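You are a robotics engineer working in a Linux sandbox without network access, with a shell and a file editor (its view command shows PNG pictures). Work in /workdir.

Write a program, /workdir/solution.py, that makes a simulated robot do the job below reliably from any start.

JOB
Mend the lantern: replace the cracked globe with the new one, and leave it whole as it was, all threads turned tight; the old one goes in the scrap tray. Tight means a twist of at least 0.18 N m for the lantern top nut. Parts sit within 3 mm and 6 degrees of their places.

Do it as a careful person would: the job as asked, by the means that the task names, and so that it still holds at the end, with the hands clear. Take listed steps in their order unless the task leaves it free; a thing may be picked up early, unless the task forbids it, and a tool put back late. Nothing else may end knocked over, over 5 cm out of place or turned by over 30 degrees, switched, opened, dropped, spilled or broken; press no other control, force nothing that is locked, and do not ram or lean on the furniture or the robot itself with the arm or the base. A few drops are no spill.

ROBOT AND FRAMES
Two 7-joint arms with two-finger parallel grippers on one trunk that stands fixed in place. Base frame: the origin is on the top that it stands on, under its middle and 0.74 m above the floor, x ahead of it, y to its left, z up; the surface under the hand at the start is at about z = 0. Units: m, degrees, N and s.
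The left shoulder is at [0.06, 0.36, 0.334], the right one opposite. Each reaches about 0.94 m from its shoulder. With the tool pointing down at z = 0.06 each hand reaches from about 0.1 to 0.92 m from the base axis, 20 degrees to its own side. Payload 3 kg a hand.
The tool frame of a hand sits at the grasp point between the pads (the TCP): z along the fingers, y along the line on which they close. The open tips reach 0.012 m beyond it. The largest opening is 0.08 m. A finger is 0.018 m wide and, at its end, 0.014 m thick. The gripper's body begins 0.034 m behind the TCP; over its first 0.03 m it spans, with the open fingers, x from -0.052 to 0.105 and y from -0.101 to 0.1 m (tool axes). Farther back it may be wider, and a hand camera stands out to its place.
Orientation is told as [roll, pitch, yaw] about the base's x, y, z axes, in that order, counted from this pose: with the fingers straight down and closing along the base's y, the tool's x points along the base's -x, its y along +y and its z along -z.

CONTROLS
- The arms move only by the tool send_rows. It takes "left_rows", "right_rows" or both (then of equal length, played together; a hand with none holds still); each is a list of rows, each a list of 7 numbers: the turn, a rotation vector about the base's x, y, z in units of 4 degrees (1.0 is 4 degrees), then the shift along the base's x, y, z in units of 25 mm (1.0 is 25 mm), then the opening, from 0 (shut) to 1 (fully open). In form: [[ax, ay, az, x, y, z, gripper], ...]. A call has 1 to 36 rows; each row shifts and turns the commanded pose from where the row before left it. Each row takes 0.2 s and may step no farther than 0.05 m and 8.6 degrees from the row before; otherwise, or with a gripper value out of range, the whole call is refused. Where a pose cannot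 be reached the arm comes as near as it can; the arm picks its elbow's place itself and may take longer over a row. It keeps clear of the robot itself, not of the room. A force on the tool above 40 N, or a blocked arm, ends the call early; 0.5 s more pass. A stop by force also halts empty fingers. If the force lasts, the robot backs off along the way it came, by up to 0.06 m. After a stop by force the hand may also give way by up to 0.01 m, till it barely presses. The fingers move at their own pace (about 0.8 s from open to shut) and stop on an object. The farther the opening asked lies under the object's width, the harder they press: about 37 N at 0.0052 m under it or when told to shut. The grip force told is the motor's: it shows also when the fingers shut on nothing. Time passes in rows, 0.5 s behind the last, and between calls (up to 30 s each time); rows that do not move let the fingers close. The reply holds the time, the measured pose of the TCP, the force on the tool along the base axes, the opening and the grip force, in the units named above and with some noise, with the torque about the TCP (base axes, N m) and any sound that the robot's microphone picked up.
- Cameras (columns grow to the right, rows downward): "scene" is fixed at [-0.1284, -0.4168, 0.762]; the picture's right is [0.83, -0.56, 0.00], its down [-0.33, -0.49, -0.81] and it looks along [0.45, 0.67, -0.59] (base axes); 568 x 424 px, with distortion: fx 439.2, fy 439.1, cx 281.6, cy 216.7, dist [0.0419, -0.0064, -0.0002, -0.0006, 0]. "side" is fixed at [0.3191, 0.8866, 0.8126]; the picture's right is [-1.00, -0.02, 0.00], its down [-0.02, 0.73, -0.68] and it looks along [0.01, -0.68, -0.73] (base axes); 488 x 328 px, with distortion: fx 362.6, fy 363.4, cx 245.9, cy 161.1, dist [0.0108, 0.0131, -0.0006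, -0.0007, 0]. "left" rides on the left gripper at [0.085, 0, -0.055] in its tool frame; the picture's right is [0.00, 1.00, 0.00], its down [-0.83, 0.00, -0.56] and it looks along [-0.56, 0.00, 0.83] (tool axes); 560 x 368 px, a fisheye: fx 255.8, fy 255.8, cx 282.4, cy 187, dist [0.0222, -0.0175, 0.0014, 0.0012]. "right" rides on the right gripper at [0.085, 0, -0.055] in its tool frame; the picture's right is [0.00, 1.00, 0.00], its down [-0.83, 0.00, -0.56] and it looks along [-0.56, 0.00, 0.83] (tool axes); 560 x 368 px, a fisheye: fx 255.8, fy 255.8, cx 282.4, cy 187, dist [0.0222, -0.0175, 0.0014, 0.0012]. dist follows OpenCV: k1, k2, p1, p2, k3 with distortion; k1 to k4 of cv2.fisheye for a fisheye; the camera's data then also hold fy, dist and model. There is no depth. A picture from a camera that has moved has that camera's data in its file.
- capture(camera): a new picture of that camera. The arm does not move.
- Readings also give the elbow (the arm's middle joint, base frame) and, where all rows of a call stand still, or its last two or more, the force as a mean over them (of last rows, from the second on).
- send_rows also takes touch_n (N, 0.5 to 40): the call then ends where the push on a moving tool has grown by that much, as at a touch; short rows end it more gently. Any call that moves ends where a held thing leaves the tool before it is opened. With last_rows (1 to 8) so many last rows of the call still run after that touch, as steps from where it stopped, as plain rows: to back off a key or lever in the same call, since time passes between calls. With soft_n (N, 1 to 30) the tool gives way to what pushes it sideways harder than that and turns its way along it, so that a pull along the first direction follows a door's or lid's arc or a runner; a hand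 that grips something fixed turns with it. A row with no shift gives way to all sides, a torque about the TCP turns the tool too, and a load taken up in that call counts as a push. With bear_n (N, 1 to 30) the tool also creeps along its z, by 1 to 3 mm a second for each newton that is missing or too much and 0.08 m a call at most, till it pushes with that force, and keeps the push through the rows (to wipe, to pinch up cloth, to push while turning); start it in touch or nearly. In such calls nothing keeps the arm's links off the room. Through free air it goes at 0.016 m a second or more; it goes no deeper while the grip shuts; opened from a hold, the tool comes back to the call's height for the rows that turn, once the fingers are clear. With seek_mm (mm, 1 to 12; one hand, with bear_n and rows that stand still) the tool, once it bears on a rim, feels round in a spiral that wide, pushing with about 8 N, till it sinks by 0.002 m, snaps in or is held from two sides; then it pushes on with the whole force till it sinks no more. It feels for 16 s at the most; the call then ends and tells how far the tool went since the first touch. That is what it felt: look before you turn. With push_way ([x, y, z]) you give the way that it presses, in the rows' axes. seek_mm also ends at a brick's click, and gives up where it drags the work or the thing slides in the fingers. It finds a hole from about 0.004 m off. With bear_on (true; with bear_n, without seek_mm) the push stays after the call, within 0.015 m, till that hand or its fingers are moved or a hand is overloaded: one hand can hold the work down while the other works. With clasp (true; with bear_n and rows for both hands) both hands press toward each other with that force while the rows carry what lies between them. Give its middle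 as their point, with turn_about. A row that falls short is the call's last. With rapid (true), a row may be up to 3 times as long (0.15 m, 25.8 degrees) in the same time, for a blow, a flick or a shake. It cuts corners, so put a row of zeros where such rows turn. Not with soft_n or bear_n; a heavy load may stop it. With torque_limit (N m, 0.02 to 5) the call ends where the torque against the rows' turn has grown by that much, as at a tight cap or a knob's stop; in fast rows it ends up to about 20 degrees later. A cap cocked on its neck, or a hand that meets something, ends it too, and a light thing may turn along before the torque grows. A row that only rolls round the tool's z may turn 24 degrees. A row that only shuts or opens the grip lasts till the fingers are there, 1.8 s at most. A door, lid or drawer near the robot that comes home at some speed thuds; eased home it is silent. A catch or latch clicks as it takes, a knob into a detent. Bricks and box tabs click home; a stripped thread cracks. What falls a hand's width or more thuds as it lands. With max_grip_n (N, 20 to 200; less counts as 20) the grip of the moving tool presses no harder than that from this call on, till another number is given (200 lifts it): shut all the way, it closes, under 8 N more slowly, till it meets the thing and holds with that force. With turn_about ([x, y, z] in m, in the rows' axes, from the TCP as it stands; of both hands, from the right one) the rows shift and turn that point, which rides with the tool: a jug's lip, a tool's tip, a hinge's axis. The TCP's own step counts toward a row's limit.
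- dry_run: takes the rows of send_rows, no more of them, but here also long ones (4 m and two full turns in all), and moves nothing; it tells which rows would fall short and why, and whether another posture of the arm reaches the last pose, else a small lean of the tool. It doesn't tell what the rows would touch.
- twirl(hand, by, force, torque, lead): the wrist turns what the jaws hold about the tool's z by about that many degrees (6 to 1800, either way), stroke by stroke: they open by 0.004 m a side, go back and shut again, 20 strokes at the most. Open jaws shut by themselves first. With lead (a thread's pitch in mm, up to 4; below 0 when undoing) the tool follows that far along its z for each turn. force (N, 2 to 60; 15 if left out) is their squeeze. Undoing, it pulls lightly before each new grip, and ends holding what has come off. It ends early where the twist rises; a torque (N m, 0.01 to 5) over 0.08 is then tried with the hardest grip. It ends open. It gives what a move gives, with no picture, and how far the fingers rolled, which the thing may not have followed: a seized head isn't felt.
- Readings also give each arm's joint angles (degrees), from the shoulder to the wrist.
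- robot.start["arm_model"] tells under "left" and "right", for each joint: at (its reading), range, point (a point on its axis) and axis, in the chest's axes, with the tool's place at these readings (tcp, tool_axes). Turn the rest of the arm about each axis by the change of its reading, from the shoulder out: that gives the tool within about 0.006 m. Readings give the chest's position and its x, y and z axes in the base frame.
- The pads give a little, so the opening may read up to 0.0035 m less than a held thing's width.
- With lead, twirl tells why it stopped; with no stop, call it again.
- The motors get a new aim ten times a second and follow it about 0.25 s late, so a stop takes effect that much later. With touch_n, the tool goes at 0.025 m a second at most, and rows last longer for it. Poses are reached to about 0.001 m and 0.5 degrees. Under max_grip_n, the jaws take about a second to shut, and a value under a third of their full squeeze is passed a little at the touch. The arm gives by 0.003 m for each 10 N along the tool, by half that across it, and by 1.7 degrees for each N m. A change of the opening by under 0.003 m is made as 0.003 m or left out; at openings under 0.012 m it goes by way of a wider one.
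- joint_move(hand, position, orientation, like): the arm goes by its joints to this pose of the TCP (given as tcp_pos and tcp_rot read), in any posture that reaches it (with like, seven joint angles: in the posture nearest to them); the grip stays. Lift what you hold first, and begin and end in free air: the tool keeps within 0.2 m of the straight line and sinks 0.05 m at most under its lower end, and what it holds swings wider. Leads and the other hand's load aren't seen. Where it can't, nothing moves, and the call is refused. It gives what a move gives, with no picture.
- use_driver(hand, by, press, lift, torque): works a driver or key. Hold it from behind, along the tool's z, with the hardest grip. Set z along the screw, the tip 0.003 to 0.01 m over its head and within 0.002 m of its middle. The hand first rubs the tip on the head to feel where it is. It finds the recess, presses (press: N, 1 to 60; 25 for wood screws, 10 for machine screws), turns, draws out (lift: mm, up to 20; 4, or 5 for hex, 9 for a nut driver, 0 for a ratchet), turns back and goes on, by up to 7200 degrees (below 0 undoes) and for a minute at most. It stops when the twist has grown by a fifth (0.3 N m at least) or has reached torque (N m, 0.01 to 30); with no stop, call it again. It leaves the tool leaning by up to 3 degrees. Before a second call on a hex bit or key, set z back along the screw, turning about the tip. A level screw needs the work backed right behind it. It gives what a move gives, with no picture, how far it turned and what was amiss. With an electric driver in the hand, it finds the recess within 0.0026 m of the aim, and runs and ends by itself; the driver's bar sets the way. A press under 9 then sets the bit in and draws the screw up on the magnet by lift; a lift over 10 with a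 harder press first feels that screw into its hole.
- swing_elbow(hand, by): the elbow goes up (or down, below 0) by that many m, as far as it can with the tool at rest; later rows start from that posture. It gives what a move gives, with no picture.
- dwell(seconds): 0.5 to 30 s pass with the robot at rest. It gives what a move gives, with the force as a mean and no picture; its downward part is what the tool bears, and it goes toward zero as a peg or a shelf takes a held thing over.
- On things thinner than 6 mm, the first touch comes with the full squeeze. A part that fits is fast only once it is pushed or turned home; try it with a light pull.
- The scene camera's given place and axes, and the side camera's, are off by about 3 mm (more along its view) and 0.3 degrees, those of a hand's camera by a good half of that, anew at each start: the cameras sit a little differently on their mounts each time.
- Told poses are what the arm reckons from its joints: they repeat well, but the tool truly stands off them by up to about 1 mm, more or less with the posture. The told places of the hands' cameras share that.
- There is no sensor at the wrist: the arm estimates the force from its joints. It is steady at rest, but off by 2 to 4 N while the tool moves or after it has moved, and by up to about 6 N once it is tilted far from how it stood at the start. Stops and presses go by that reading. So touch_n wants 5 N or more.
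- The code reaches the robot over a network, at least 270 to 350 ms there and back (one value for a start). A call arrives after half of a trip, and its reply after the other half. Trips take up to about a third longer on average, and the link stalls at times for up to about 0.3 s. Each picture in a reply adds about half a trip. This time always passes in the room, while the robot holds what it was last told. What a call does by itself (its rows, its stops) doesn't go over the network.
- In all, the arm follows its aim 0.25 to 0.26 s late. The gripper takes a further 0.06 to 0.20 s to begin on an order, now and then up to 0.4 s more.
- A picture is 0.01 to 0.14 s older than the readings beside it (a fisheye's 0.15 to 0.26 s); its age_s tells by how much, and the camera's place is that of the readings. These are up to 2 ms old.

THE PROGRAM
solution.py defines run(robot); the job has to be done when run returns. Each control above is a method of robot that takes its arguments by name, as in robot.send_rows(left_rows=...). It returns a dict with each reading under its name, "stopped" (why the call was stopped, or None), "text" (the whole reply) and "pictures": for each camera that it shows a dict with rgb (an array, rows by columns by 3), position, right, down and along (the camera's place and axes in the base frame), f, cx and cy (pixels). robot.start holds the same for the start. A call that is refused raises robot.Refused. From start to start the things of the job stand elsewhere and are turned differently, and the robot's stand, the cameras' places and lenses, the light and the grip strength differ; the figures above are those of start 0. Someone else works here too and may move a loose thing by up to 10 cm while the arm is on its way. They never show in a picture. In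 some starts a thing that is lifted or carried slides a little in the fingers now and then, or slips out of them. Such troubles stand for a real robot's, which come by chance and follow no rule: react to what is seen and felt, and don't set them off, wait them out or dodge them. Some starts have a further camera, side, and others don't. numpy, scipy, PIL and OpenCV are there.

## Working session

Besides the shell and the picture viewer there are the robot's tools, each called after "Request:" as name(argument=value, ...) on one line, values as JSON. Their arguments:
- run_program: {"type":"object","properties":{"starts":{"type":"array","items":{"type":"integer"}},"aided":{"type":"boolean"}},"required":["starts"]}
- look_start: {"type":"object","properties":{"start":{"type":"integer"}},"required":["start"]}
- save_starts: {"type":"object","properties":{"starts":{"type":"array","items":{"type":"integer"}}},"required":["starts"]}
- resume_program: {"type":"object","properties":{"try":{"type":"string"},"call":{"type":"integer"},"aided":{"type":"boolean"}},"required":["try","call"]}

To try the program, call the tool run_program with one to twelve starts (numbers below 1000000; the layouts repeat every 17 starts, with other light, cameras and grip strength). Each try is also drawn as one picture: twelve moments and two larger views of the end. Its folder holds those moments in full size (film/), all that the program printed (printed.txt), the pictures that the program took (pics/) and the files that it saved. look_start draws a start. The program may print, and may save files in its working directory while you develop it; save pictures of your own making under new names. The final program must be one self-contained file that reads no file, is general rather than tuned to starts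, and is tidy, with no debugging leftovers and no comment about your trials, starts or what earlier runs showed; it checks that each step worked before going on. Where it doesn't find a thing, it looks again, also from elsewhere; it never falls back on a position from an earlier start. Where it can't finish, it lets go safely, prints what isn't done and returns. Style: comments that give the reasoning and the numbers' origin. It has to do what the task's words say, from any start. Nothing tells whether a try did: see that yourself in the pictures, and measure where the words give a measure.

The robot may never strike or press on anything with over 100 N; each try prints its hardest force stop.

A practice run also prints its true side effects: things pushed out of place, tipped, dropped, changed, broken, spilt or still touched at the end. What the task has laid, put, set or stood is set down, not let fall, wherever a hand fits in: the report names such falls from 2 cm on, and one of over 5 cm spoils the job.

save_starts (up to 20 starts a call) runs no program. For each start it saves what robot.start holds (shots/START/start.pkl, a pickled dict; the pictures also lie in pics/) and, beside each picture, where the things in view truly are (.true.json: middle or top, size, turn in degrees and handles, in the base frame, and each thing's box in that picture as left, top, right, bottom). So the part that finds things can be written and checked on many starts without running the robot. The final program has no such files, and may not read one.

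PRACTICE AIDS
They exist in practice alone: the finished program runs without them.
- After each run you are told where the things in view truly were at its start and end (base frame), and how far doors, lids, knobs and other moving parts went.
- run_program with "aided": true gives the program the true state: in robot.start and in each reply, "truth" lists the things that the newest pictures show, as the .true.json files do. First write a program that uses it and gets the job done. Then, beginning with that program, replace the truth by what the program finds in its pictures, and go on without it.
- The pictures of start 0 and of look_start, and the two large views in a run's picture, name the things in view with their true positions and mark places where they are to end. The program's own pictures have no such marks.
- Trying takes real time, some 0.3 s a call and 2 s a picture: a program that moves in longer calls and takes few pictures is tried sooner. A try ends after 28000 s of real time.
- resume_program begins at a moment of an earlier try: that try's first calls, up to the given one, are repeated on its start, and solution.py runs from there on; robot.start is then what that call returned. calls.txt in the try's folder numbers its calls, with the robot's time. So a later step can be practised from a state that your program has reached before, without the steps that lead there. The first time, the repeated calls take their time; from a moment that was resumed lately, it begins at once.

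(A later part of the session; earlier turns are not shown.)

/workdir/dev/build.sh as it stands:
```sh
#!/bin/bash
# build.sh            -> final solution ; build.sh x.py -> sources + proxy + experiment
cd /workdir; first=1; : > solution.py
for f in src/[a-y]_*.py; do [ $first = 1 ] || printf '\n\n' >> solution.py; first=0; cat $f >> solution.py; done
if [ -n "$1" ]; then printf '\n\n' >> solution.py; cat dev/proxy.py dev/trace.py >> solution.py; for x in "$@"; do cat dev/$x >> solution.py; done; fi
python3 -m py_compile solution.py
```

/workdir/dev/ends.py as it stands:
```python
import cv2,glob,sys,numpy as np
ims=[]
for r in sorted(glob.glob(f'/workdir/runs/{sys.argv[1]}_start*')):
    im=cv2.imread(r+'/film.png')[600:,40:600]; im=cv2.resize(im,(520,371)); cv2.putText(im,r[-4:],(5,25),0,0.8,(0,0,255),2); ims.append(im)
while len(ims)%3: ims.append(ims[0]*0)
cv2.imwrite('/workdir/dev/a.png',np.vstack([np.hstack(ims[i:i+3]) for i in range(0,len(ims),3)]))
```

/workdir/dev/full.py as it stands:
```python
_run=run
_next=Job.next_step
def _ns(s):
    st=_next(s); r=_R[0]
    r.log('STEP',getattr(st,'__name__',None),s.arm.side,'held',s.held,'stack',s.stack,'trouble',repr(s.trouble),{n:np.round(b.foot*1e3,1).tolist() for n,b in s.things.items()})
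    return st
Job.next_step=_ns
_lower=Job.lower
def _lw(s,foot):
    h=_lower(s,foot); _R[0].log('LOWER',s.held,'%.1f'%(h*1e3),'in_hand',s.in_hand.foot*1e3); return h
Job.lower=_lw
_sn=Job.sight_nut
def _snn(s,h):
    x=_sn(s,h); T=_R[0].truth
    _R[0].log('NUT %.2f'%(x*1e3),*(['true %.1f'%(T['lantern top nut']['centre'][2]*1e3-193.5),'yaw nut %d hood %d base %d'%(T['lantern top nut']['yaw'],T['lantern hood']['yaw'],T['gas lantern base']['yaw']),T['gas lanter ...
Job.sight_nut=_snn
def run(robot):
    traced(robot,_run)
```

Request:
run_program(starts=[1072,1073,1074,1075,1076,1077,1078,1079,1080,1081,1082,1083])

```text
start 1072: the program ran to its end; ended at 1224 s after 824 calls; force stops 0; side effects: none; picture: runs/052_start1072/film.png
truly, at the start (base frame, m): gas lantern base middle [0.278, 0.079, 0.099], turned -42.0 degrees; new globe middle [0.123, 0.197, 0.035], turned -84.0 degrees; vent ring middle [0.278, 0.079, 0.152], turned -42.0 degrees; lantern hood middle [0.278, 0.079, 0.174], turned -42.0 degrees; lantern top nut middle [0.278, 0.079, 0.193], turned -42.0 degrees; cracked globe middle [0.278, 0.079, 0.112], turned -42.0 degrees; scrap tray top [0.27, -0.16, 0.004], turned -90.0 degrees; leaflet middle [0.607, 0.33, 0.133], turned -87.0 degrees
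truly, at the end (base frame, m): gas lantern base middle [0.293, 0.093, 0.099], turned -33.0 degrees; new globe middle [0.293, 0.094, 0.112], turned -114.0 degrees; vent ring middle [0.293, 0.094, 0.151], turned -36.0 degrees; lantern hood middle [0.293, 0.094, 0.174], turned -13.0 degrees; lantern top nut middle [0.293, 0.093, 0.193], turned -158.0 degrees; cracked globe middle [0.272, -0.162, 0.039], turned -44.0 degrees; scrap tray top [0.27, -0.16, 0.004], turned -90.0 degrees; scrap tray middle [0.27, -0.16, 0.015], turned -90.0 degrees; leaflet middle [0.607, 0.33, 0.133], turned -87.0 degrees
The nut is tight: it stood a twist of 0.23 and then of 0.46 N m.
Done: the lantern is whole with the new globe, and the old globe is in the tray.

start 1073: the program ran to its end; ended at 1291 s after 816 calls; force stops 0; side effects: none; picture: runs/052_start1073/film.png
truly, at the start (base frame, m): gas lantern base middle [0.207, 0.118, 0.099], turned -153.0 degrees; new globe middle [0.336, 0.104, 0.035], turned -125.0 degrees; lantern hood middle [0.207, 0.118, 0.174], turned -153.0 degrees; lantern top nut middle [0.207, 0.118, 0.193], turned -153.0 degrees; cracked globe middle [0.207, 0.118, 0.112], turned -153.0 degrees; scrap tray top [0.336, -0.091, 0.004], turned -63.0 degrees; leaflet middle [0.596, 0.244, 0.133], turned -94.0 degrees; scrap tray middle [0.336, -0.091, 0.015], turned -63.0 degrees
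truly, at the end (base frame, m): gas lantern base middle [0.212, 0.133, 0.099], turned -158.0 degrees; new globe middle [0.211, 0.133, 0.112], turned -170.0 degrees; lantern hood middle [0.211, 0.133, 0.174], turned -150.0 degrees; lantern top nut middle [0.212, 0.133, 0.193], turned -139.0 degrees; cracked globe middle [0.335, -0.094, 0.039], turned -172.0 degrees; scrap tray top [0.336, -0.091, 0.004], turned -63.0 degrees; scrap tray middle [0.336, -0.091, 0.015], turned -63.0 degrees; leaflet middle [0.596, 0.244, 0.133], turned -94.0 degrees
Trying again: the hood is not where it was.
The nut is tight: it stood a twist of 0.31 and then of 0.28 N m.
Done: the lantern is whole with the new globe, and the old globe is in the tray.

start 1074: the program ran to its end; ended at 1094 s after 711 calls; force stops 0; side effects: none; picture: runs/052_start1074/film.png
truly, at the start (base frame, m): gas lantern base middle [0.378, 0.156, 0.099], turned -60.0 degrees; new globe middle [0.213, 0.275, 0.035], turned -71.0 degrees; vent ring middle [0.378, 0.156, 0.152], turned -60.0 degrees; lantern hood middle [0.378, 0.156, 0.174], turned -60.0 degrees; lantern top nut middle [0.378, 0.156, 0.193], turned -60.0 degrees; cracked globe middle [0.378, 0.156, 0.112], turned -60.0 degrees; scrap tray top [0.27, -0.06, 0.004], turned -90.0 degrees; leaflet middle [0.595, 0.45, 0.133], turned -95.0 degrees
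truly, at the end (base frame, m): gas lantern base middle [0.379, 0.161, 0.099], turned -57.0 degrees; new globe middle [0.379, 0.161, 0.112], turned 29.0 degrees; lantern hood middle [0.379, 0.161, 0.174], turned -12.0 degrees; lantern top nut middle [0.379, 0.161, 0.193], turned -90.0 degrees; cracked globe middle [0.273, -0.063, 0.039], turned -90.0 degrees; scrap tray top [0.27, -0.06, 0.004], turned -90.0 degrees; scrap tray middle [0.27, -0.06, 0.015], turned -90.0 degrees; leaflet middle [0.595, 0.45, 0.133], turned -95.0 degrees
The nut is tight: it stood a twist of 0.29 and then of 0.50 N m.
Done: the lantern is whole with the new globe, and the old globe is in the tray.

start 1075: the program ran to its end; ended at 1329 s after 839 calls; force stops 0; side effects: none; picture: runs/052_start1075/film.png
truly, at the start (base frame, m): gas lantern base middle [0.275, 0.11, 0.099], turned -62.0 degrees; new globe middle [0.218, 0.18, 0.035], turned -88.0 degrees; lantern hood middle [0.275, 0.11, 0.174], turned -62.0 degrees; lantern top nut middle [0.275, 0.11, 0.193], turned -62.0 degrees; cracked globe middle [0.275, 0.11, 0.112], turned -62.0 degrees; scrap tray top [0.27, -0.16, 0.004], turned -90.0 degrees; leaflet middle [0.562, 0.245, 0.133], turned -77.0 degrees
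truly, at the end (base frame, m): gas lantern base middle [0.283, 0.112, 0.099], turned -61.0 degrees; new globe middle [0.284, 0.111, 0.112], turned -102.0 degrees; vent ring middle [0.284, 0.112, 0.151], turned -104.0 degrees; lantern hood middle [0.283, 0.112, 0.174], turned -31.0 degrees; lantern top nut middle [0.283, 0.112, 0.193], turned -126.0 degrees; cracked globe middle [0.27, -0.162, 0.039], turned -21.0 degrees; scrap tray top [0.27, -0.16, 0.004], turned -90.0 degrees; leaflet middle [0.562, 0.245, 0.133], turned -77.0 degrees; scrap tray middle [0.27, -0.16, 0.015], turned -90.0 degrees
Trying again: the new globe is not where it was.
The nut is tight: it stood a twist of 0.31 and then of 0.38 N m.
Done: the lantern is whole with the new globe, and the old globe is in the tray.

start 1076: the program ran to its end; ended at 1294 s after 895 calls; force stops 0; side effects: none; picture: runs/052_start1076/film.png
truly, at the start (base frame, m): gas lantern base middle [0.548, 0.17, 0.099], turned 25.0 degrees; new globe middle [0.406, 0.009, 0.035], turned 64.0 degrees; lantern hood middle [0.548, 0.17, 0.174], turned 25.0 degrees; lantern top nut middle [0.548, 0.17, 0.193], turned 25.0 degrees; cracked globe middle [0.548, 0.17, 0.112], turned 25.0 degrees; scrap tray top [0.38, 0.31, 0.004], turned 90.0 degrees; scrap tray middle [0.38, 0.31, 0.015], turned 90.0 degrees
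truly, at the end (base frame, m): gas lantern base middle [0.569, 0.168, 0.099], turned 28.0 degrees; new globe middle [0.569, 0.168, 0.112], turned 66.0 degrees; lantern hood middle [0.57, 0.168, 0.174], turned 31.0 degrees; lantern top nut middle [0.569, 0.168, 0.193], turned -35.0 degrees; cracked globe middle [0.382, 0.303, 0.039], turned 66.0 degrees; scrap tray top [0.38, 0.31, 0.004], turned 90.0 degrees; scrap tray middle [0.38, 0.31, 0.015], turned 90.0 degrees
Trying again: the right hand finds no clear way to [0.38 0.3  0.06].
Trying again: the hood is not where it was.
The nut is tight: it stood a twist of 0.28 and then of 0.32 N m.
Done: the lantern is whole with the new globe, and the old globe is in the tray.

start 1077: the program ran to its end; ended at 1093 s after 724 calls; force stops 0; side effects: none; picture: runs/052_start1077/film.png
truly, at the start (base frame, m): gas lantern base middle [0.197, 0.097, 0.099], turned -111.0 degrees; new globe middle [0.283, 0.17, 0.035], turned -72.0 degrees; vent ring middle [0.197, 0.097, 0.152], turned -111.0 degrees; lantern hood middle [0.197, 0.097, 0.174], turned -111.0 degrees; lantern top nut middle [0.197, 0.097, 0.193], turned -111.0 degrees; cracked globe middle [0.197, 0.097, 0.112], turned -111.0 degrees; scrap tray top [0.32, -0.11, 0.004], turned -90.0 degrees; leaflet middle [0.61, 0.366, 0.133], turned -100.0 degrees
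truly, at the end (base frame, m): gas lantern base middle [0.197, 0.097, 0.099], turned -114.0 degrees; new globe middle [0.197, 0.097, 0.112], turned -69.0 degrees; vent ring middle [0.197, 0.098, 0.151], turned -171.0 degrees; lantern hood middle [0.197, 0.098, 0.174], turned -67.0 degrees; lantern top nut middle [0.197, 0.097, 0.193], turned -96.0 degrees; cracked globe middle [0.318, -0.115, 0.039], turned -123.0 degrees; scrap tray top [0.32, -0.11, 0.004], turned -90.0 degrees; scrap tray middle [0.32, -0.11, 0.015], turned -90.0 degrees
The nut is tight: it stood a twist of 0.22 and then of 0.29 N m.
Done: the lantern is whole with the new globe, and the old globe is in the tray.

start 1078: the program ran to its end; ended at 1179 s after 730 calls; force stops 1, the hardest at 40 N; side effects: none; picture: runs/052_start1078/film.png
truly, at the start (base frame, m): gas lantern base middle [0.3, 0.071, 0.099], turned -43.0 degrees; new globe middle [0.272, 0.202, 0.035], turned -60.0 degrees; lantern hood middle [0.3, 0.071, 0.174], turned -43.0 degrees; lantern top nut middle [0.3, 0.071, 0.193], turned -43.0 degrees; cracked globe middle [0.3, 0.071, 0.112], turned -43.0 degrees; scrap tray top [0.27, -0.16, 0.004], turned -90.0 degrees; leaflet middle [0.529, 0.246, 0.133], turned -89.0 degrees; scrap tray middle [0.27, -0.16, 0.015], turned -90.0 degrees
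truly, at the end (base frame, m): gas lantern base middle [0.303, 0.075, 0.099], turned -42.0 degrees; new globe middle [0.303, 0.075, 0.112], turned -66.0 degrees; lantern hood middle [0.303, 0.075, 0.174], turned 64.0 degrees; lantern top nut middle [0.303, 0.075, 0.193], turned -180.0 degrees; cracked globe middle [0.274, -0.164, 0.039], turned -87.0 degrees; scrap tray top [0.27, -0.16, 0.004], turned -90.0 degrees; leaflet middle [0.529, 0.246, 0.133], turned -89.0 degrees; scrap tray middle [0.27, -0.16, 0.015], turned -90.0 degrees
Trying again: the new globe is not where it was.
Trying again: the hand was stopped: the force on the tool passed its limit at 40 N (the readings are from after the stop).
The nut is tight: it stood a twist of 0.30 and then of 0.33 N m.
Done: the lantern is whole with the new globe, and the old globe is in the tray.

start 1079: the program ran to its end; ended at 1094 s after 727 calls; force stops 0; side effects: none; picture: runs/052_start1079/film.png
truly, at the start (base frame, m): gas lantern base middle [0.269, 0.07, 0.099], turned -158.0 degrees; new globe middle [0.436, 0.154, 0.035], turned -110.0 degrees; lantern hood middle [0.269, 0.07, 0.174], turned -158.0 degrees; lantern top nut middle [0.269, 0.07, 0.193], turned -158.0 degrees; cracked globe middle [0.269, 0.07, 0.112], turned -158.0 degrees; scrap tray top [0.32, -0.21, 0.004], turned -90.0 degrees; leaflet middle [0.63, 0.301, 0.133], turned -101.0 degrees
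truly, at the end (base frame, m): gas lantern base middle [0.273, 0.078, 0.099], turned -152.0 degrees; new globe middle [0.273, 0.079, 0.112], turned -147.0 degrees; lantern hood middle [0.273, 0.079, 0.174], turned -137.0 degrees; lantern top nut middle [0.273, 0.078, 0.193], turned 161.0 degrees; cracked globe middle [0.321, -0.21, 0.039], turned -153.0 degrees; scrap tray top [0.32, -0.21, 0.004], turned -90.0 degrees; scrap tray middle [0.32, -0.21, 0.015], turned -90.0 degrees
The nut is tight: it stood a twist of 0.34 and then of 0.39 N m.
Done: the lantern is whole with the new globe, and the old globe is in the tray.

start 1080: the program ran to its end; ended at 1256 s after 859 calls; force stops 0; side effects: none; picture: runs/052_start1080/film.png
truly, at the start (base frame, m): gas lantern base middle [0.273, 0.08, 0.099], turned -138.0 degrees; new globe middle [0.383, 0.065, 0.035], turned -108.0 degrees; vent ring middle [0.273, 0.08, 0.152], turned -138.0 degrees; lantern hood middle [0.273, 0.08, 0.174], turned -138.0 degrees; lantern top nut middle [0.273, 0.08, 0.193], turned -138.0 degrees; cracked globe middle [0.273, 0.08, 0.112], turned -138.0 degrees; scrap tray top [0.255, -0.147, 0.004], turned 62.0 degrees; leaflet middle [0.62, 0.203, 0.133], turned -104.0 degrees; scrap tray middle [0.255, -0.147, 0.015], turned 62.0 degrees
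truly, at the end (base frame, m): gas lantern base middle [0.282, 0.092, 0.099], turned -94.0 degrees; new globe middle [0.282, 0.092, 0.112], turned -90.0 degrees; vent ring middle [0.282, 0.092, 0.151], turned -94.0 degrees; lantern hood middle [0.282, 0.091, 0.174], turned -92.0 degrees; lantern top nut middle [0.282, 0.092, 0.193], turned 60.0 degrees; cracked globe middle [0.254, -0.147, 0.039], turned -103.0 degrees; scrap tray top [0.255, -0.147, 0.004], turned 62.0 degrees; scrap tray middle [0.255, -0.147, 0.015], turned 62.0 degrees; leaflet middle [0.62, 0.203, 0.133], turned -104.0 degrees
The nut is tight: it stood a twist of 0.47 and then of 0.77 N m.
Done: the lantern is whole with the new globe, and the old globe is in the tray.

start 1081: the program ran to its end; ended at 1149 s after 784 calls; force stops 0; side effects: none; picture: runs/052_start1081/film.png
truly, at the start (base frame, m): gas lantern base middle [0.31, 0.141, 0.099], turned -71.0 degrees; new globe middle [0.245, 0.342, 0.035], turned -81.0 degrees; vent ring middle [0.31, 0.141, 0.152], turned -71.0 degrees; lantern hood middle [0.31, 0.141, 0.174], turned -71.0 degrees; lantern top nut middle [0.31, 0.141, 0.193], turned -71.0 degrees; cracked globe middle [0.31, 0.141, 0.112], turned -71.0 degrees; scrap tray top [0.27, -0.06, 0.004], turned -90.0 degrees; leaflet middle [0.611, 0.326, 0.133], turned -90.0 degrees; scrap tray middle [0.27, -0.06, 0.015], turned -90.0 degrees
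truly, at the end (base frame, m): gas lantern base middle [0.318, 0.154, 0.099], turned -63.0 degrees; new globe middle [0.318, 0.155, 0.112], turned -100.0 degrees; lantern hood middle [0.318, 0.155, 0.174], turned -68.0 degrees; lantern top nut middle [0.318, 0.154, 0.193], turned -14.0 degrees; cracked globe middle [0.27, -0.064, 0.039], turned -93.0 degrees; scrap tray top [0.27, -0.06, 0.004], turned -90.0 degrees; scrap tray middle [0.27, -0.06, 0.015], turned -90.0 degrees; leaflet middle [0.611, 0.326, 0.133], turned -90.0 degrees
The nut is tight: it stood a twist of 0.29 and then of 0.40 N m.
Done: the lantern is whole with the new globe, and the old globe is in the tray.

start 1082: the program ran to its end; ended at 1122 s after 714 calls; force stops 0; side effects: none; picture: runs/052_start1082/film.png
truly, at the start (base frame, m): gas lantern base middle [0.376, 0.183, 0.099], turned -49.0 degrees; new globe middle [0.415, 0.283, 0.035], turned -75.0 degrees; lantern hood middle [0.376, 0.183, 0.174], turned -49.0 degrees; lantern top nut middle [0.376, 0.183, 0.193], turned -49.0 degrees; cracked globe middle [0.376, 0.183, 0.112], turned -49.0 degrees; scrap tray top [0.32, -0.06, 0.004], turned -90.0 degrees; leaflet middle [0.623, 0.269, 0.133], turned -85.0 degrees; scrap tray middle [0.32, -0.06, 0.015], turned -90.0 degrees
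truly, at the end (base frame, m): gas lantern base middle [0.388, 0.195, 0.099], turned -52.0 degrees; new globe middle [0.388, 0.195, 0.112], turned -104.0 degrees; lantern hood middle [0.388, 0.196, 0.174], turned -41.0 degrees; lantern top nut middle [0.388, 0.195, 0.193], turned 127.0 degrees; cracked globe middle [0.322, -0.062, 0.039], turned -125.0 degrees; scrap tray top [0.32, -0.06, 0.004], turned -90.0 degrees; leaflet middle [0.623, 0.269, 0.133], turned -85.0 degrees; scrap tray middle [0.32, -0.06, 0.015], turned -90.0 degrees
The nut is tight: it stood a twist of 0.26 and then of 0.43 N m.
Done: the lantern is whole with the new globe, and the old globe is in the tray.

start 1083: the program ran to its end; ended at 1406 s after 881 calls; force stops 1, the hardest at 40 N; side effects: none; picture: runs/052_start1083/film.png
truly, at the start (base frame, m): gas lantern base middle [0.194, 0.135, 0.099], turned -149.0 degrees; new globe middle [0.486, 0.175, 0.028], turned -11.0 degrees; lantern hood middle [0.194, 0.135, 0.175], turned -149.0 degrees; lantern top nut middle [0.194, 0.135, 0.193], turned -149.0 degrees; cracked globe middle [0.194, 0.135, 0.112], turned -150.0 degrees; scrap tray top [0.27, -0.16, 0.004], turned -90.0 degrees; leaflet middle [0.605, 0.242, 0.133], turned -81.0 degrees
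truly, at the end (base frame, m): gas lantern base middle [0.199, 0.156, 0.099], turned -147.0 degrees; new globe middle [0.199, 0.157, 0.112], turned 27.0 degrees; lantern hood middle [0.199, 0.157, 0.174], turned -174.0 degrees; lantern top nut middle [0.199, 0.156, 0.193], turned 120.0 degrees; cracked globe middle [0.27, -0.162, 0.039], turned -104.0 degrees; scrap tray top [0.27, -0.16, 0.004], turned -90.0 degrees; scrap tray middle [0.27, -0.16, 0.015], turned -90.0 degrees
Trying again: the hood is not where it was.
Trying again: the hand was stopped: the force on the tool passed its limit at 40 N (the readings are from after the stop).
The nut is tight: it stood a twist of 0.31 and then of 0.28 N m.
Done: the lantern is whole with the new globe, and the old globe is in the tray.
```

```bash
cd /workdir; python3 dev/ends.py 052; cat src/h_nut.py; ls runs/052_start1080; tail -75 runs/052_start1080/calls.txt | cut -c1-220
```

```text
PITCH = MM
TIGHT = 0.18          # N m, as the task asks
PRESS = 20            # N; the lantern is so light that without a press it would turn with the nut
TURNING_GRIP = 18.5 * MM   # the TCP over the nut's foot: the pads may slide 5 mm before they meet the hood


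class NutRunner(Handler):
    """Undoing and tightening the nut, in strokes of the wrist that press the lantern onto the table."""

    def __init__(self, robot):
        super().__init__(robot)
        self.tight = False

    def sweep(self):
        """The ends of the widest range of headings in which the hand is free to turn the nut."""
        place, headings = self.seat_of("nut") + PARTS["nut"].grip * UP, self.arm.headings(self.lantern)
        free = [self.rate((place, tool_axes(heading)), 0.04, 0.04, ["base", *self.stack]) > 0 for heading in headings]
        labels, count = ndimage.label(free)
        widest = max((headings[labels == label] for label in range(1, count + 1)), key=len, default=[])
        if len(widest) < 7:
            raise NoWay("the hand has no room to turn the nut")
        return widest[0], widest[-1]

    def sight_nut(self, heading):
        """Look at the nut from just over it; gives how far it stands over its seat, to about 1 mm."""
        self.arm.asked = 0.042
        self.untwist()
        if not self.go(self.seat_of("nut") + 0.06 * UP, tool_axes(heading)):
            raise NoWay("the hand cannot get over the nut")
        return self.sight_on_lantern("nut", self.look())

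    def grip_nut(self, height, force):
        """Close on the rod's axis, with the TCP so high over the nut's foot."""
        self.close_on("nut", np.r_[self.lantern[:2], self.things["nut"].foot[2] + height], force)

    def release_nut(self):
        self.check(self.arm.bear(0))
        self.arm.grip(0.042)
        self.rise(0.04)

    def stroke(self, degrees):
        """One long turn of the running nut. With its upper arm upright the arm may press harder
        than reckoned; what it overshoots by, beyond the reading's 4 N of error, is first taken off."""
        self.check(self.arm.bear(PRESS))
        excess = np.clip(self.arm.reading("force")[2] - PRESS - 4, 0, PRESS / 2)
        if excess:
            self.check(self.arm.bear(PRESS - excess))
        self.check(self.arm.bear(PRESS - excess, degrees, PITCH * degrees / 360))

    def ease(self, degrees, force):
        """Turn by a few degrees under the press. Where the nut resists, the pads slip round it and
        so slide down, which takes the press away; then the grip is first taken anew."""
        arm = self.arm
        if arm.tcp[2] < self.things["nut"].foot[2] + TURNING_GRIP - 2.5 * MM:
            self.check(arm.bear(0))
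            arm.grip(0.032)
            self.grip_nut(TURNING_GRIP, force)
            self.check(arm.bear(PRESS))
        self.check(arm.bear(PRESS, degrees))

    def break_loose(self):
        """The pads may slip by 30 degrees before they bite, and the thread binds over 30 more."""
        self.grip_nut(TURNING_GRIP, 200)
        self.check(self.arm.bear(PRESS))
        for _ in range(12):
            self.ease(7, 200)
        self.release_nut()

    def nut_is_free(self):
        """Lift the nut a little and see whether the lantern stays behind; if not, set both back."""
        lift, names = 6 * MM, self.lantern_parts()
        self.rise(lift, step=2 * MM)
        found = best_fit([self.look()], [self.things[name] for name in names], ON_ROD, [0 * UP, lift * UP],
                         others=self.bodies(*names), reaches=(6, 3, 2))
        if found.sure(0.45) and found.body.foot[2] - self.lantern[2] < lift / 2:
            return True
        self.rise(-lift, step=2 * MM)
        self.release_nut()
        return False

    def take_nut_off(self):
        """Undo what is left of the thread and a turn more; after that, half a turn at a
        time. More would be no better: a nut that is turned on and on over the thread's end binds."""
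        first, last = self.sweep()
        self.tight = False
        left = THREAD_LENGTH - max(self.sight_nut(first), 0)
        if left > THREAD_LENGTH - 2 * MM:
            self.break_loose()
            self.sight_nut(first)
        for degrees in (360 * (left / PITCH + 1) if left > MM else 0, 180, 180, 180):
            strokes = int(np.ceil(degrees / (last - first)))
            for _ in range(strokes):
                self.grip_nut(TURNING_GRIP, 200)
                self.stroke(degrees / strokes)
                self.release_nut()
                self.sight_nut(first)
            self.grip_nut(PARTS["nut"].grip, 200)
            if self.nut_is_free():
                self.things["nut"] = Body(NUT, self.arm.tcp - PARTS["nut"].grip * UP)
                return self.take_up("nut")
            self.sight_nut(first)
        raise Unfinished("the nut does not come off")

    def turn_home(self, degrees, force):
        """Turn the nut on in small steps; gives the twist that it stood at its stop, or None.

        Each reading errs by some 0.08 N m, so one alone proves nothing. The stop is met when readings
        in a row exceed the asked twist by 0.2 N m in all; with a free nut they seldom come to half of that."""
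        self.check(self.arm.bear(PRESS))
        twists = []
        for _ in range(int(degrees / 7)):
            self.ease(-7, force)
            twists.append(self.arm.torque)
            excess = sum(twists) - TIGHT * len(twists)
            if excess > 0.2:
                return np.mean(twists)
            if excess < 0:
                twists = []
        return None

    def tighten(self):
        """Run the nut down, in long strokes while it is over 2 mm from its seat, until two strokes in a
        row have met its stop. A limit of 38 N gives a squeeze of some 35, with which the pads slip at the
        stop just before the lantern does; a much weaker one would slip on and on, and roll the nut out of
        the jaws. Only if nine turns have not done, the hardest one is used."""
        (first, last), stops = self.sweep(), []
        for turns in np.arange(0, 12, (last - first) / 360):
            height, force = self.sight_nut(last), 38 if turns < 9 else 200
            if len(stops) == 2:
                break
            self.grip_nut(TURNING_GRIP, force)
            if height > 2 * MM and not stops:
                self.stroke(first - last)
            else:
                twist = self.turn_home(last - first, force)
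                stops = stops + [twist] if twist else []
            self.release_nut()
        self.tight = len(stops) == 2 and height < 2.5 * MM
        if not self.tight:
            self.askew = True
            raise Unfinished("the nut does not run down to its seat")
        print(f"The nut is tight: it stood a twist of {stops[0]:.2f} and then of {stops[1]:.2f} N m.")
calls.txt
film
film.png
pics
printed.txt
solution.py
785 1167.4 s send_rows
786 1168.4 s send_rows
787 1169.4 s send_rows
788 1170.4 s send_rows
789 1171.4 s send_rows
790 1172.4 s send_rows
791 1173.4 s send_rows
792 1174.4 s send_rows
793 1175.4 s send_rows
794 1176.3 s send_rows
795 1177.3 s send_rows
796 1178.3 s send_rows
797 1179.3 s send_rows
798 1180.3 s send_rows
799 1181.4 s send_rows
800 1182.4 s send_rows
801 1183.3 s send_rows
802 1184.4 s send_rows
803 1185.4 s send_rows
804 1186.6 s send_rows
805 1188.0 s send_rows
806 1189.4 s send_rows
807 1191.2 s send_rows
808 1191.6 s dry_run
809 1192.5 s send_rows
810 1192.8 s dry_run
811 1197.3 s send_rows
812 1197.6 s dry_run
813 1201.6 s send_rows
814 1201.9 s capture
815 1203.1 s send_rows
816 1205.7 s send_rows
817 1207.1 s send_rows
818 1208.6 s send_rows
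819 1209.7 s send_rows
820 1210.6 s send_rows
821 1211.7 s send_rows
822 1212.9 s send_rows
823 1214.0 s send_rows
824 1215.4 s send_rows
825 1216.8 s send_rows
826 1218.5 s send_rows
827 1218.9 s dry_run
828 1219.9 s send_rows
829 1220.2 s dry_run
830 1222.0 s send_rows
831 1222.3 s capture
832 1223.6 s send_rows
833 1226.2 s send_rows
834 1228.0 s send_rows
835 1229.4 s send_rows
836 1230.4 s send_rows
837 1231.8 s send_rows
838 1233.0 s send_rows
839 1234.8 s send_rows
840 1235.1 s dry_run
841 1236.1 s send_rows
842 1236.4 s dry_run
843 1237.3 s send_rows
844 1237.6 s capture
845 1238.4 s dry_run
846 1238.7 s dry_run
847 1243.1 s send_rows
848 1244.2 s swing_elbow
849 1244.5 s dry_run
850 1247.5 s send_rows
851 1247.8 s dry_run
852 1249.3 s send_rows
853 1249.7 s capture
854 1250.3 s dry_run
855 1252.3 s send_rows
856 1252.6 s dry_run
857 1255.0 s send_rows
858 1255.3 s dry_run
859 1255.6 s capture
```

View /workdir/dev/a.png

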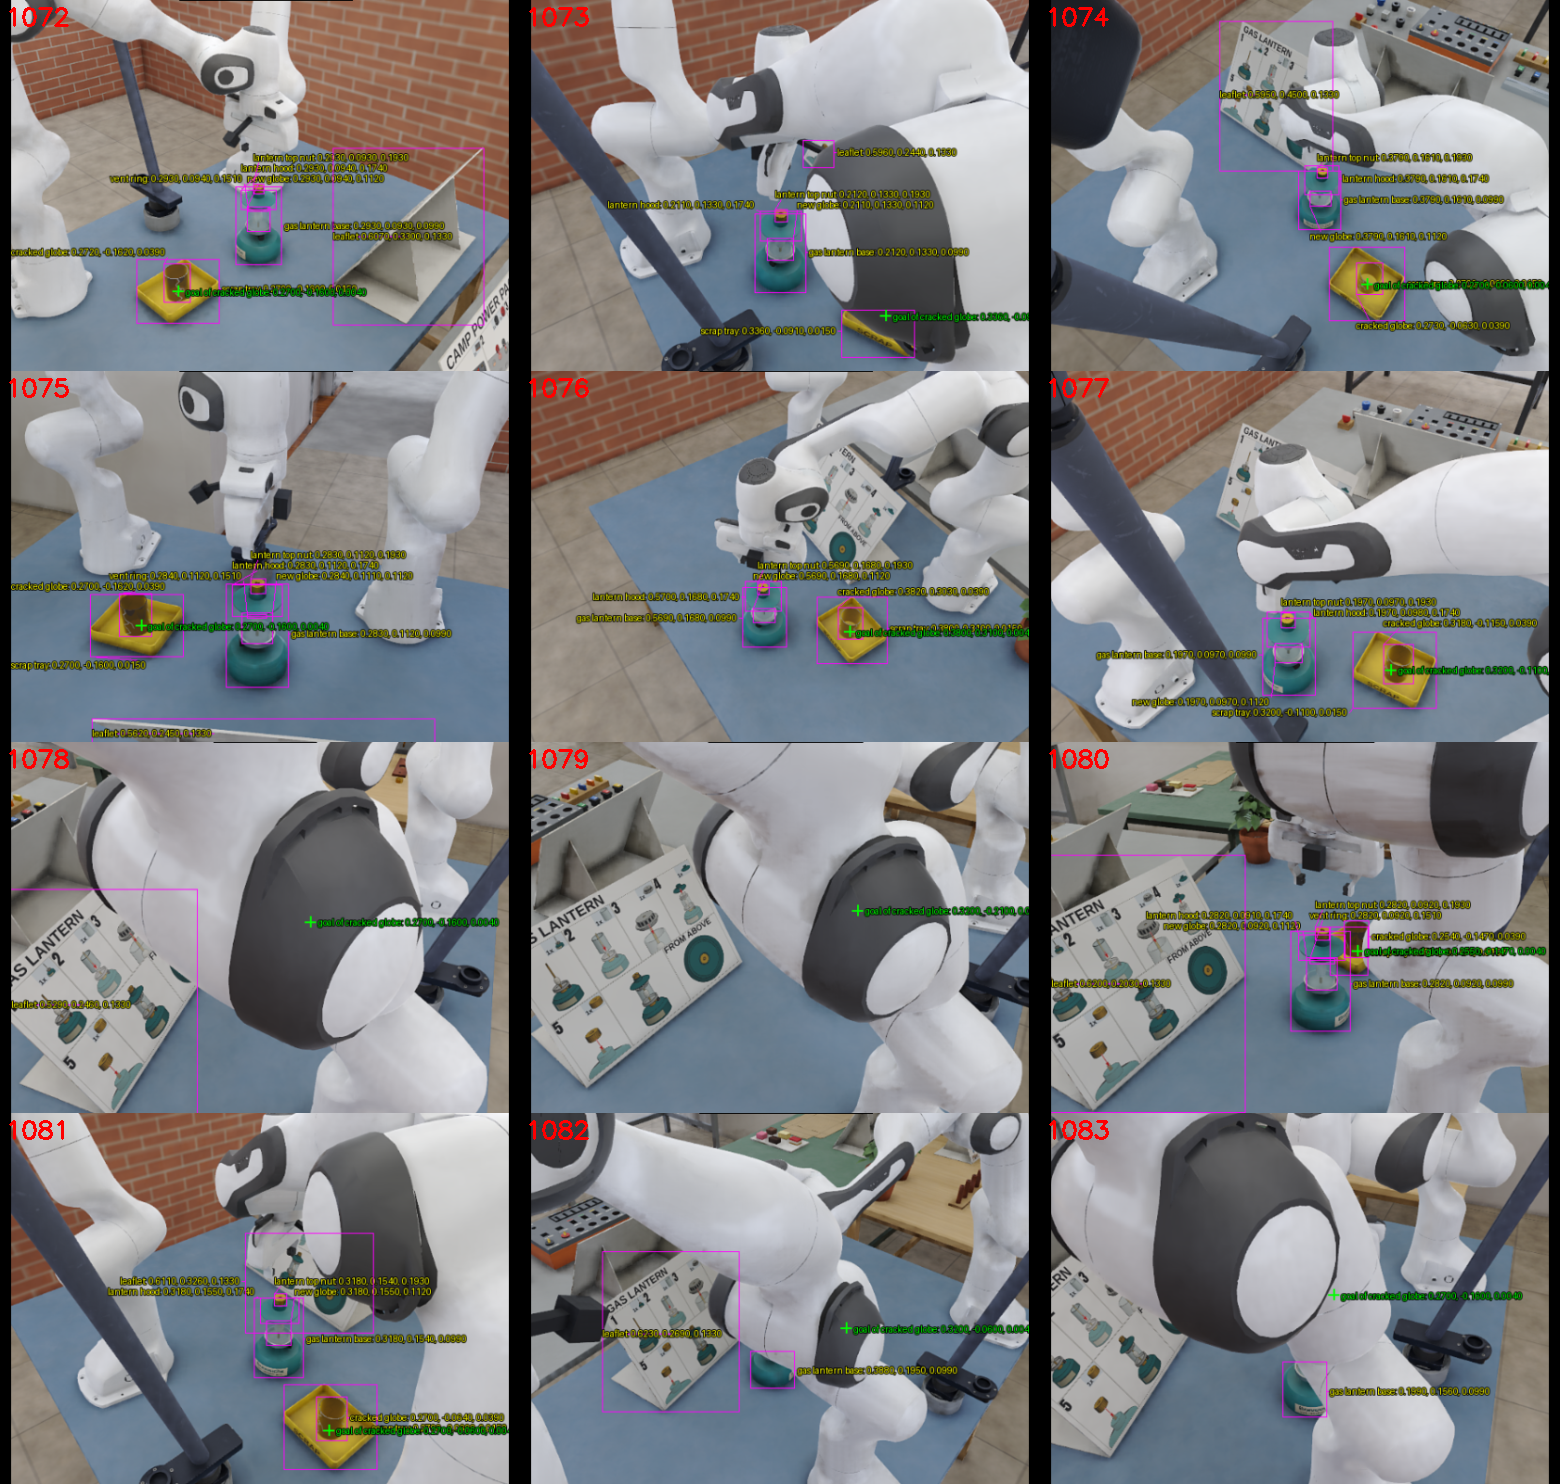

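```bash
cd /workdir; python3 - <<'EOF'
import cv2,glob,numpy as np
rows=[]
for s in (1073,1078,1079,1082,1083):
    fs=sorted(f for f in glob.glob(f'runs/052_start{s}/pics/*.png') if 'left' in f or 'right' in f)
    ims=[cv2.resize(cv2.imread(f),(480,315)) for f in fs[-3:]]
    cv2.putText(ims[0],str(s),(5,25),0,0.8,(0,0,255),2); rows.append(np.hstack(ims))
cv2.imwrite('dev/b.png',np.vstack(rows))
EOF
cat dev/trace.py dev/proxy.py | head -120
```

```text
_fit=fit; _R=[None]
def fit(views,bodies,slack,*a,**k):
    f=_fit(views,bodies,slack,*a,**k); nm={id(v):n for n,v in globals().items() if isinstance(v,Shape)}
    if _R[0]: _R[0].log('   fit',[nm.get(id(b.shape)) for b in bodies],'dof',int(np.count_nonzero(slack)),'share %.2f'%f.share,f.count,'at',f.body.foot*1e3,'d',(f.body.foot-bodies[0].foot)*1e3,'tilt',np.degrees(f.body.axis[:2]),'sd',f.spread[:3]*1e3)
    if _R[0]: _F.append(dict(views=[getattr(v,'n',None) for v in views],shapes=[nm.get(id(b.shape)) for b in f.bodies],poses=[(b.foot,b.axis) for b in f.bodies],slack=list(slack),share=f.share,mount=views[0].mount.error.copy(),others=[(nm.get(id(b.shape)),b.foot,b.axis) for b in k.get('others',())]))
    return f
_F=[]
_look=Arm.look
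def _lk(s):
    v=_look(s); v.n=_R[0].n; return v
Arm.look=_lk
import traceback as _tb
def traced(robot,body):
    r=Proxy(robot); _R[0]=r
    try: body(r)
    except Exception as e: r.log(_tb.format_exc()); print('EXC',repr(e)[:300])
    _pk.dump(_F,open('fits.pkl','wb'))
# ---- development only: records calls, pictures and truth ----
import pickle as _pk, time as _time
class Proxy:
    def __init__(s,r):
        s._r=r; s.start=r.start; s.Refused=r.Refused; s.truth={}; s.n=0; s.last=dict(r.start); s.f=open('log.txt','w'); s.tag=''; s._note(r.start); s.fresh={}
    def _note(s,rep):
        s.last.update({k:v for k,v in rep.items() if k.startswith(('left_','right_')) or k=='t'})
        s.fresh={th['name']:th for th in (rep.get('truth') or []) if 'centre' in th}
        s.truth.update(s.fresh)
    def log(s,*a): print(*a,file=s.f,flush=True)
    def __getattr__(s,name):
        def f(**k):
            s.n+=1
            try: rep=getattr(s._r,name)(**k)
            except Exception as e: s.log(s.n,name,'EXC',repr(e)); raise
            s._note(rep); l=s.last
            h=k.get('hand') or k.get('camera') or ('left' if 'left_rows' in k else 'right')
            opts={a:b for a,b in k.items() if not a.endswith('_rows') and a not in('hand','like','position','orientation')}
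            extra=' | '.join(x for x in rep['text'].split('\n') if not x.startswith(('left_','right_','chest','t:')) and 'joints allow' not in x and 'stops so far' not in x)
            if name=='capture':
                _pk.dump(dict(pic=rep['pictures'][h],state={a:b for a,b in l.items() if a not in('pictures','arm_model','truth')},truth=dict(s.truth),fresh=s.fresh),open(f'v{s.n:04d}.pkl','wb'))
                s.log(s.n,'capture',h,{n.split()[-1] if 'globe' not in n else n[:3]:(*[round(x*1e3) for x in t['centre']],int(t['yaw']),t['tilt']) for n,t in s.fresh.items() if n not in('leaflet','potted parsley')})
            elif name=='dry_run': s.log(s.n,'dry',extra[:200])
            else: s.log(s.n,f"t{l['t']}",name,h[0],len(k.get(h+'_rows',[])),opts or '',l[h+'_tcp_pos'],l[h+'_tcp_rot'],'F',l[h+'_force'],'Mz',l[h+'_moment'][2],'w',l[h+'_grip_width'],l[h+'_grip_force'],'q',[round(x) for x in l[h+'_joint angles']],extra[:260])
            return rep
        return f
np.set_printoptions(precision=2,suppress=True,linewidth=200)
```

View /workdir/dev/b.png

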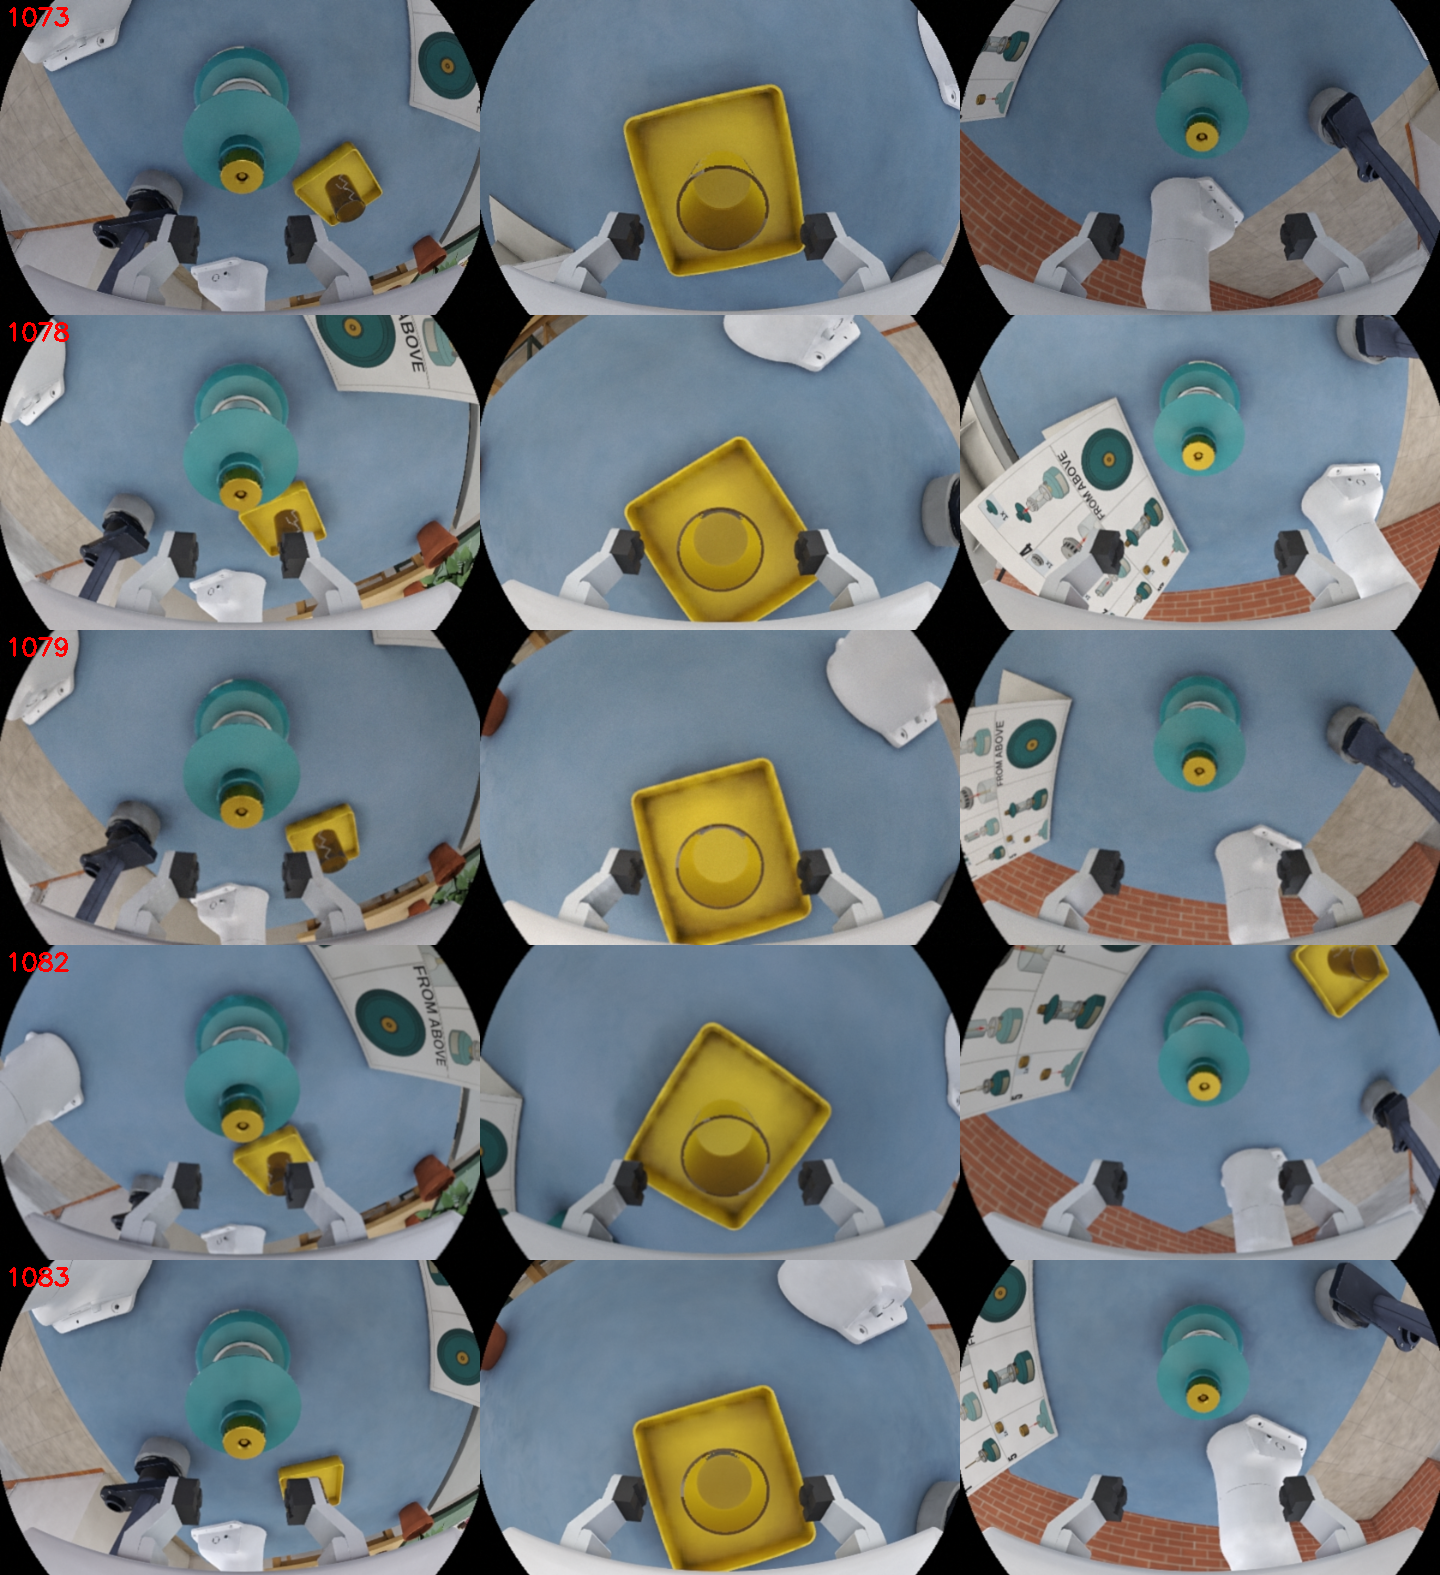

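```bash
cd /workdir; dev/build.sh full.py && echo built
```

```text
built
```

Request:
run_program(starts=[1080,1078,1083], aided=true)

```text
start 1080: the program ran to its end; ended at 1202 s after 809 calls; force stops 0; side effects: none; picture: runs/053_start1080/film.png
truly, at the start (base frame, m): gas lantern base middle [0.273, 0.08, 0.099], turned -138.0 degrees; new globe middle [0.383, 0.065, 0.035], turned -108.0 degrees; vent ring middle [0.273, 0.08, 0.152], turned -138.0 degrees; lantern hood middle [0.273, 0.08, 0.174], turned -138.0 degrees; lantern top nut middle [0.273, 0.08, 0.193], turned -138.0 degrees; cracked globe middle [0.273, 0.08, 0.112], turned -138.0 degrees; scrap tray top [0.255, -0.147, 0.004], turned 62.0 degrees; leaflet middle [0.62, 0.203, 0.133], turned -104.0 degrees; scrap tray middle [0.255, -0.147, 0.015], turned 62.0 degrees
truly, at the end (base frame, m): gas lantern base middle [0.283, 0.088, 0.099], turned -135.0 degrees; new globe middle [0.284, 0.088, 0.112], turned -58.0 degrees; vent ring middle [0.284, 0.088, 0.151], turned -137.0 degrees; lantern hood middle [0.284, 0.088, 0.174], turned -146.0 degrees; lantern top nut middle [0.283, 0.088, 0.193], turned 42.0 degrees; cracked globe middle [0.253, -0.147, 0.039], turned -145.0 degrees; scrap tray top [0.255, -0.147, 0.004], turned 62.0 degrees; scrap tray middle [0.255, -0.147, 0.015], turned 62.0 degrees; leaflet middle [0.62, 0.203, 0.133], turned -104.0 degrees
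The nut is tight: it stood a twist of 0.30 and then of 0.33 N m.
Done: the lantern is whole with the new globe, and the old globe is in the tray.

start 1078: the program ran to its end; ended at 1179 s after 756 calls; force stops 0; side effects: none; picture: runs/053_start1078/film.png
truly, at the start (base frame, m): gas lantern base middle [0.3, 0.071, 0.099], turned -43.0 degrees; new globe middle [0.272, 0.202, 0.035], turned -60.0 degrees; lantern hood middle [0.3, 0.071, 0.174], turned -43.0 degrees; lantern top nut middle [0.3, 0.071, 0.193], turned -43.0 degrees; cracked globe middle [0.3, 0.071, 0.112], turned -43.0 degrees; scrap tray top [0.27, -0.16, 0.004], turned -90.0 degrees; leaflet middle [0.529, 0.246, 0.133], turned -89.0 degrees; scrap tray middle [0.27, -0.16, 0.015], turned -90.0 degrees
truly, at the end (base frame, m): gas lantern base middle [0.304, 0.074, 0.099], turned -40.0 degrees; new globe middle [0.304, 0.074, 0.112], turned -72.0 degrees; lantern hood middle [0.304, 0.073, 0.174], turned -54.0 degrees; lantern top nut middle [0.304, 0.074, 0.193], turned -170.0 degrees; cracked globe middle [0.273, -0.164, 0.039], turned -40.0 degrees; scrap tray top [0.27, -0.16, 0.004], turned -90.0 degrees; leaflet middle [0.529, 0.246, 0.133], turned -89.0 degrees; scrap tray middle [0.27, -0.16, 0.015], turned -90.0 degrees
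Trying again: the hood is not where it was.
The nut is tight: it stood a twist of 0.35 and then of 0.40 N m.
Done: the lantern is whole with the new globe, and the old globe is in the tray.

start 1083: the program ran to its end; ended at 1351 s after 840 calls; force stops 0; side effects: none; picture: runs/053_start1083/film.png
truly, at the start (base frame, m): gas lantern base middle [0.194, 0.135, 0.099], turned -149.0 degrees; new globe middle [0.486, 0.175, 0.028], turned -11.0 degrees; lantern hood middle [0.194, 0.135, 0.175], turned -149.0 degrees; lantern top nut middle [0.194, 0.135, 0.193], turned -149.0 degrees; cracked globe middle [0.194, 0.135, 0.112], turned -150.0 degrees; scrap tray top [0.27, -0.16, 0.004], turned -90.0 degrees; leaflet middle [0.605, 0.242, 0.133], turned -81.0 degrees
truly, at the end (base frame, m): gas lantern base middle [0.192, 0.16, 0.099], turned -167.0 degrees; new globe middle [0.192, 0.16, 0.112], turned -2.0 degrees; lantern hood middle [0.192, 0.16, 0.174], turned -152.0 degrees; lantern top nut middle [0.192, 0.16, 0.193], turned 35.0 degrees; cracked globe middle [0.269, -0.161, 0.039], turned -155.0 degrees; scrap tray top [0.27, -0.16, 0.004], turned -90.0 degrees; scrap tray middle [0.27, -0.16, 0.015], turned -90.0 degrees
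The nut is tight: it stood a twist of 0.32 and then of 0.42 N m.
Done: the lantern is whole with the new globe, and the old globe is in the tray.
```

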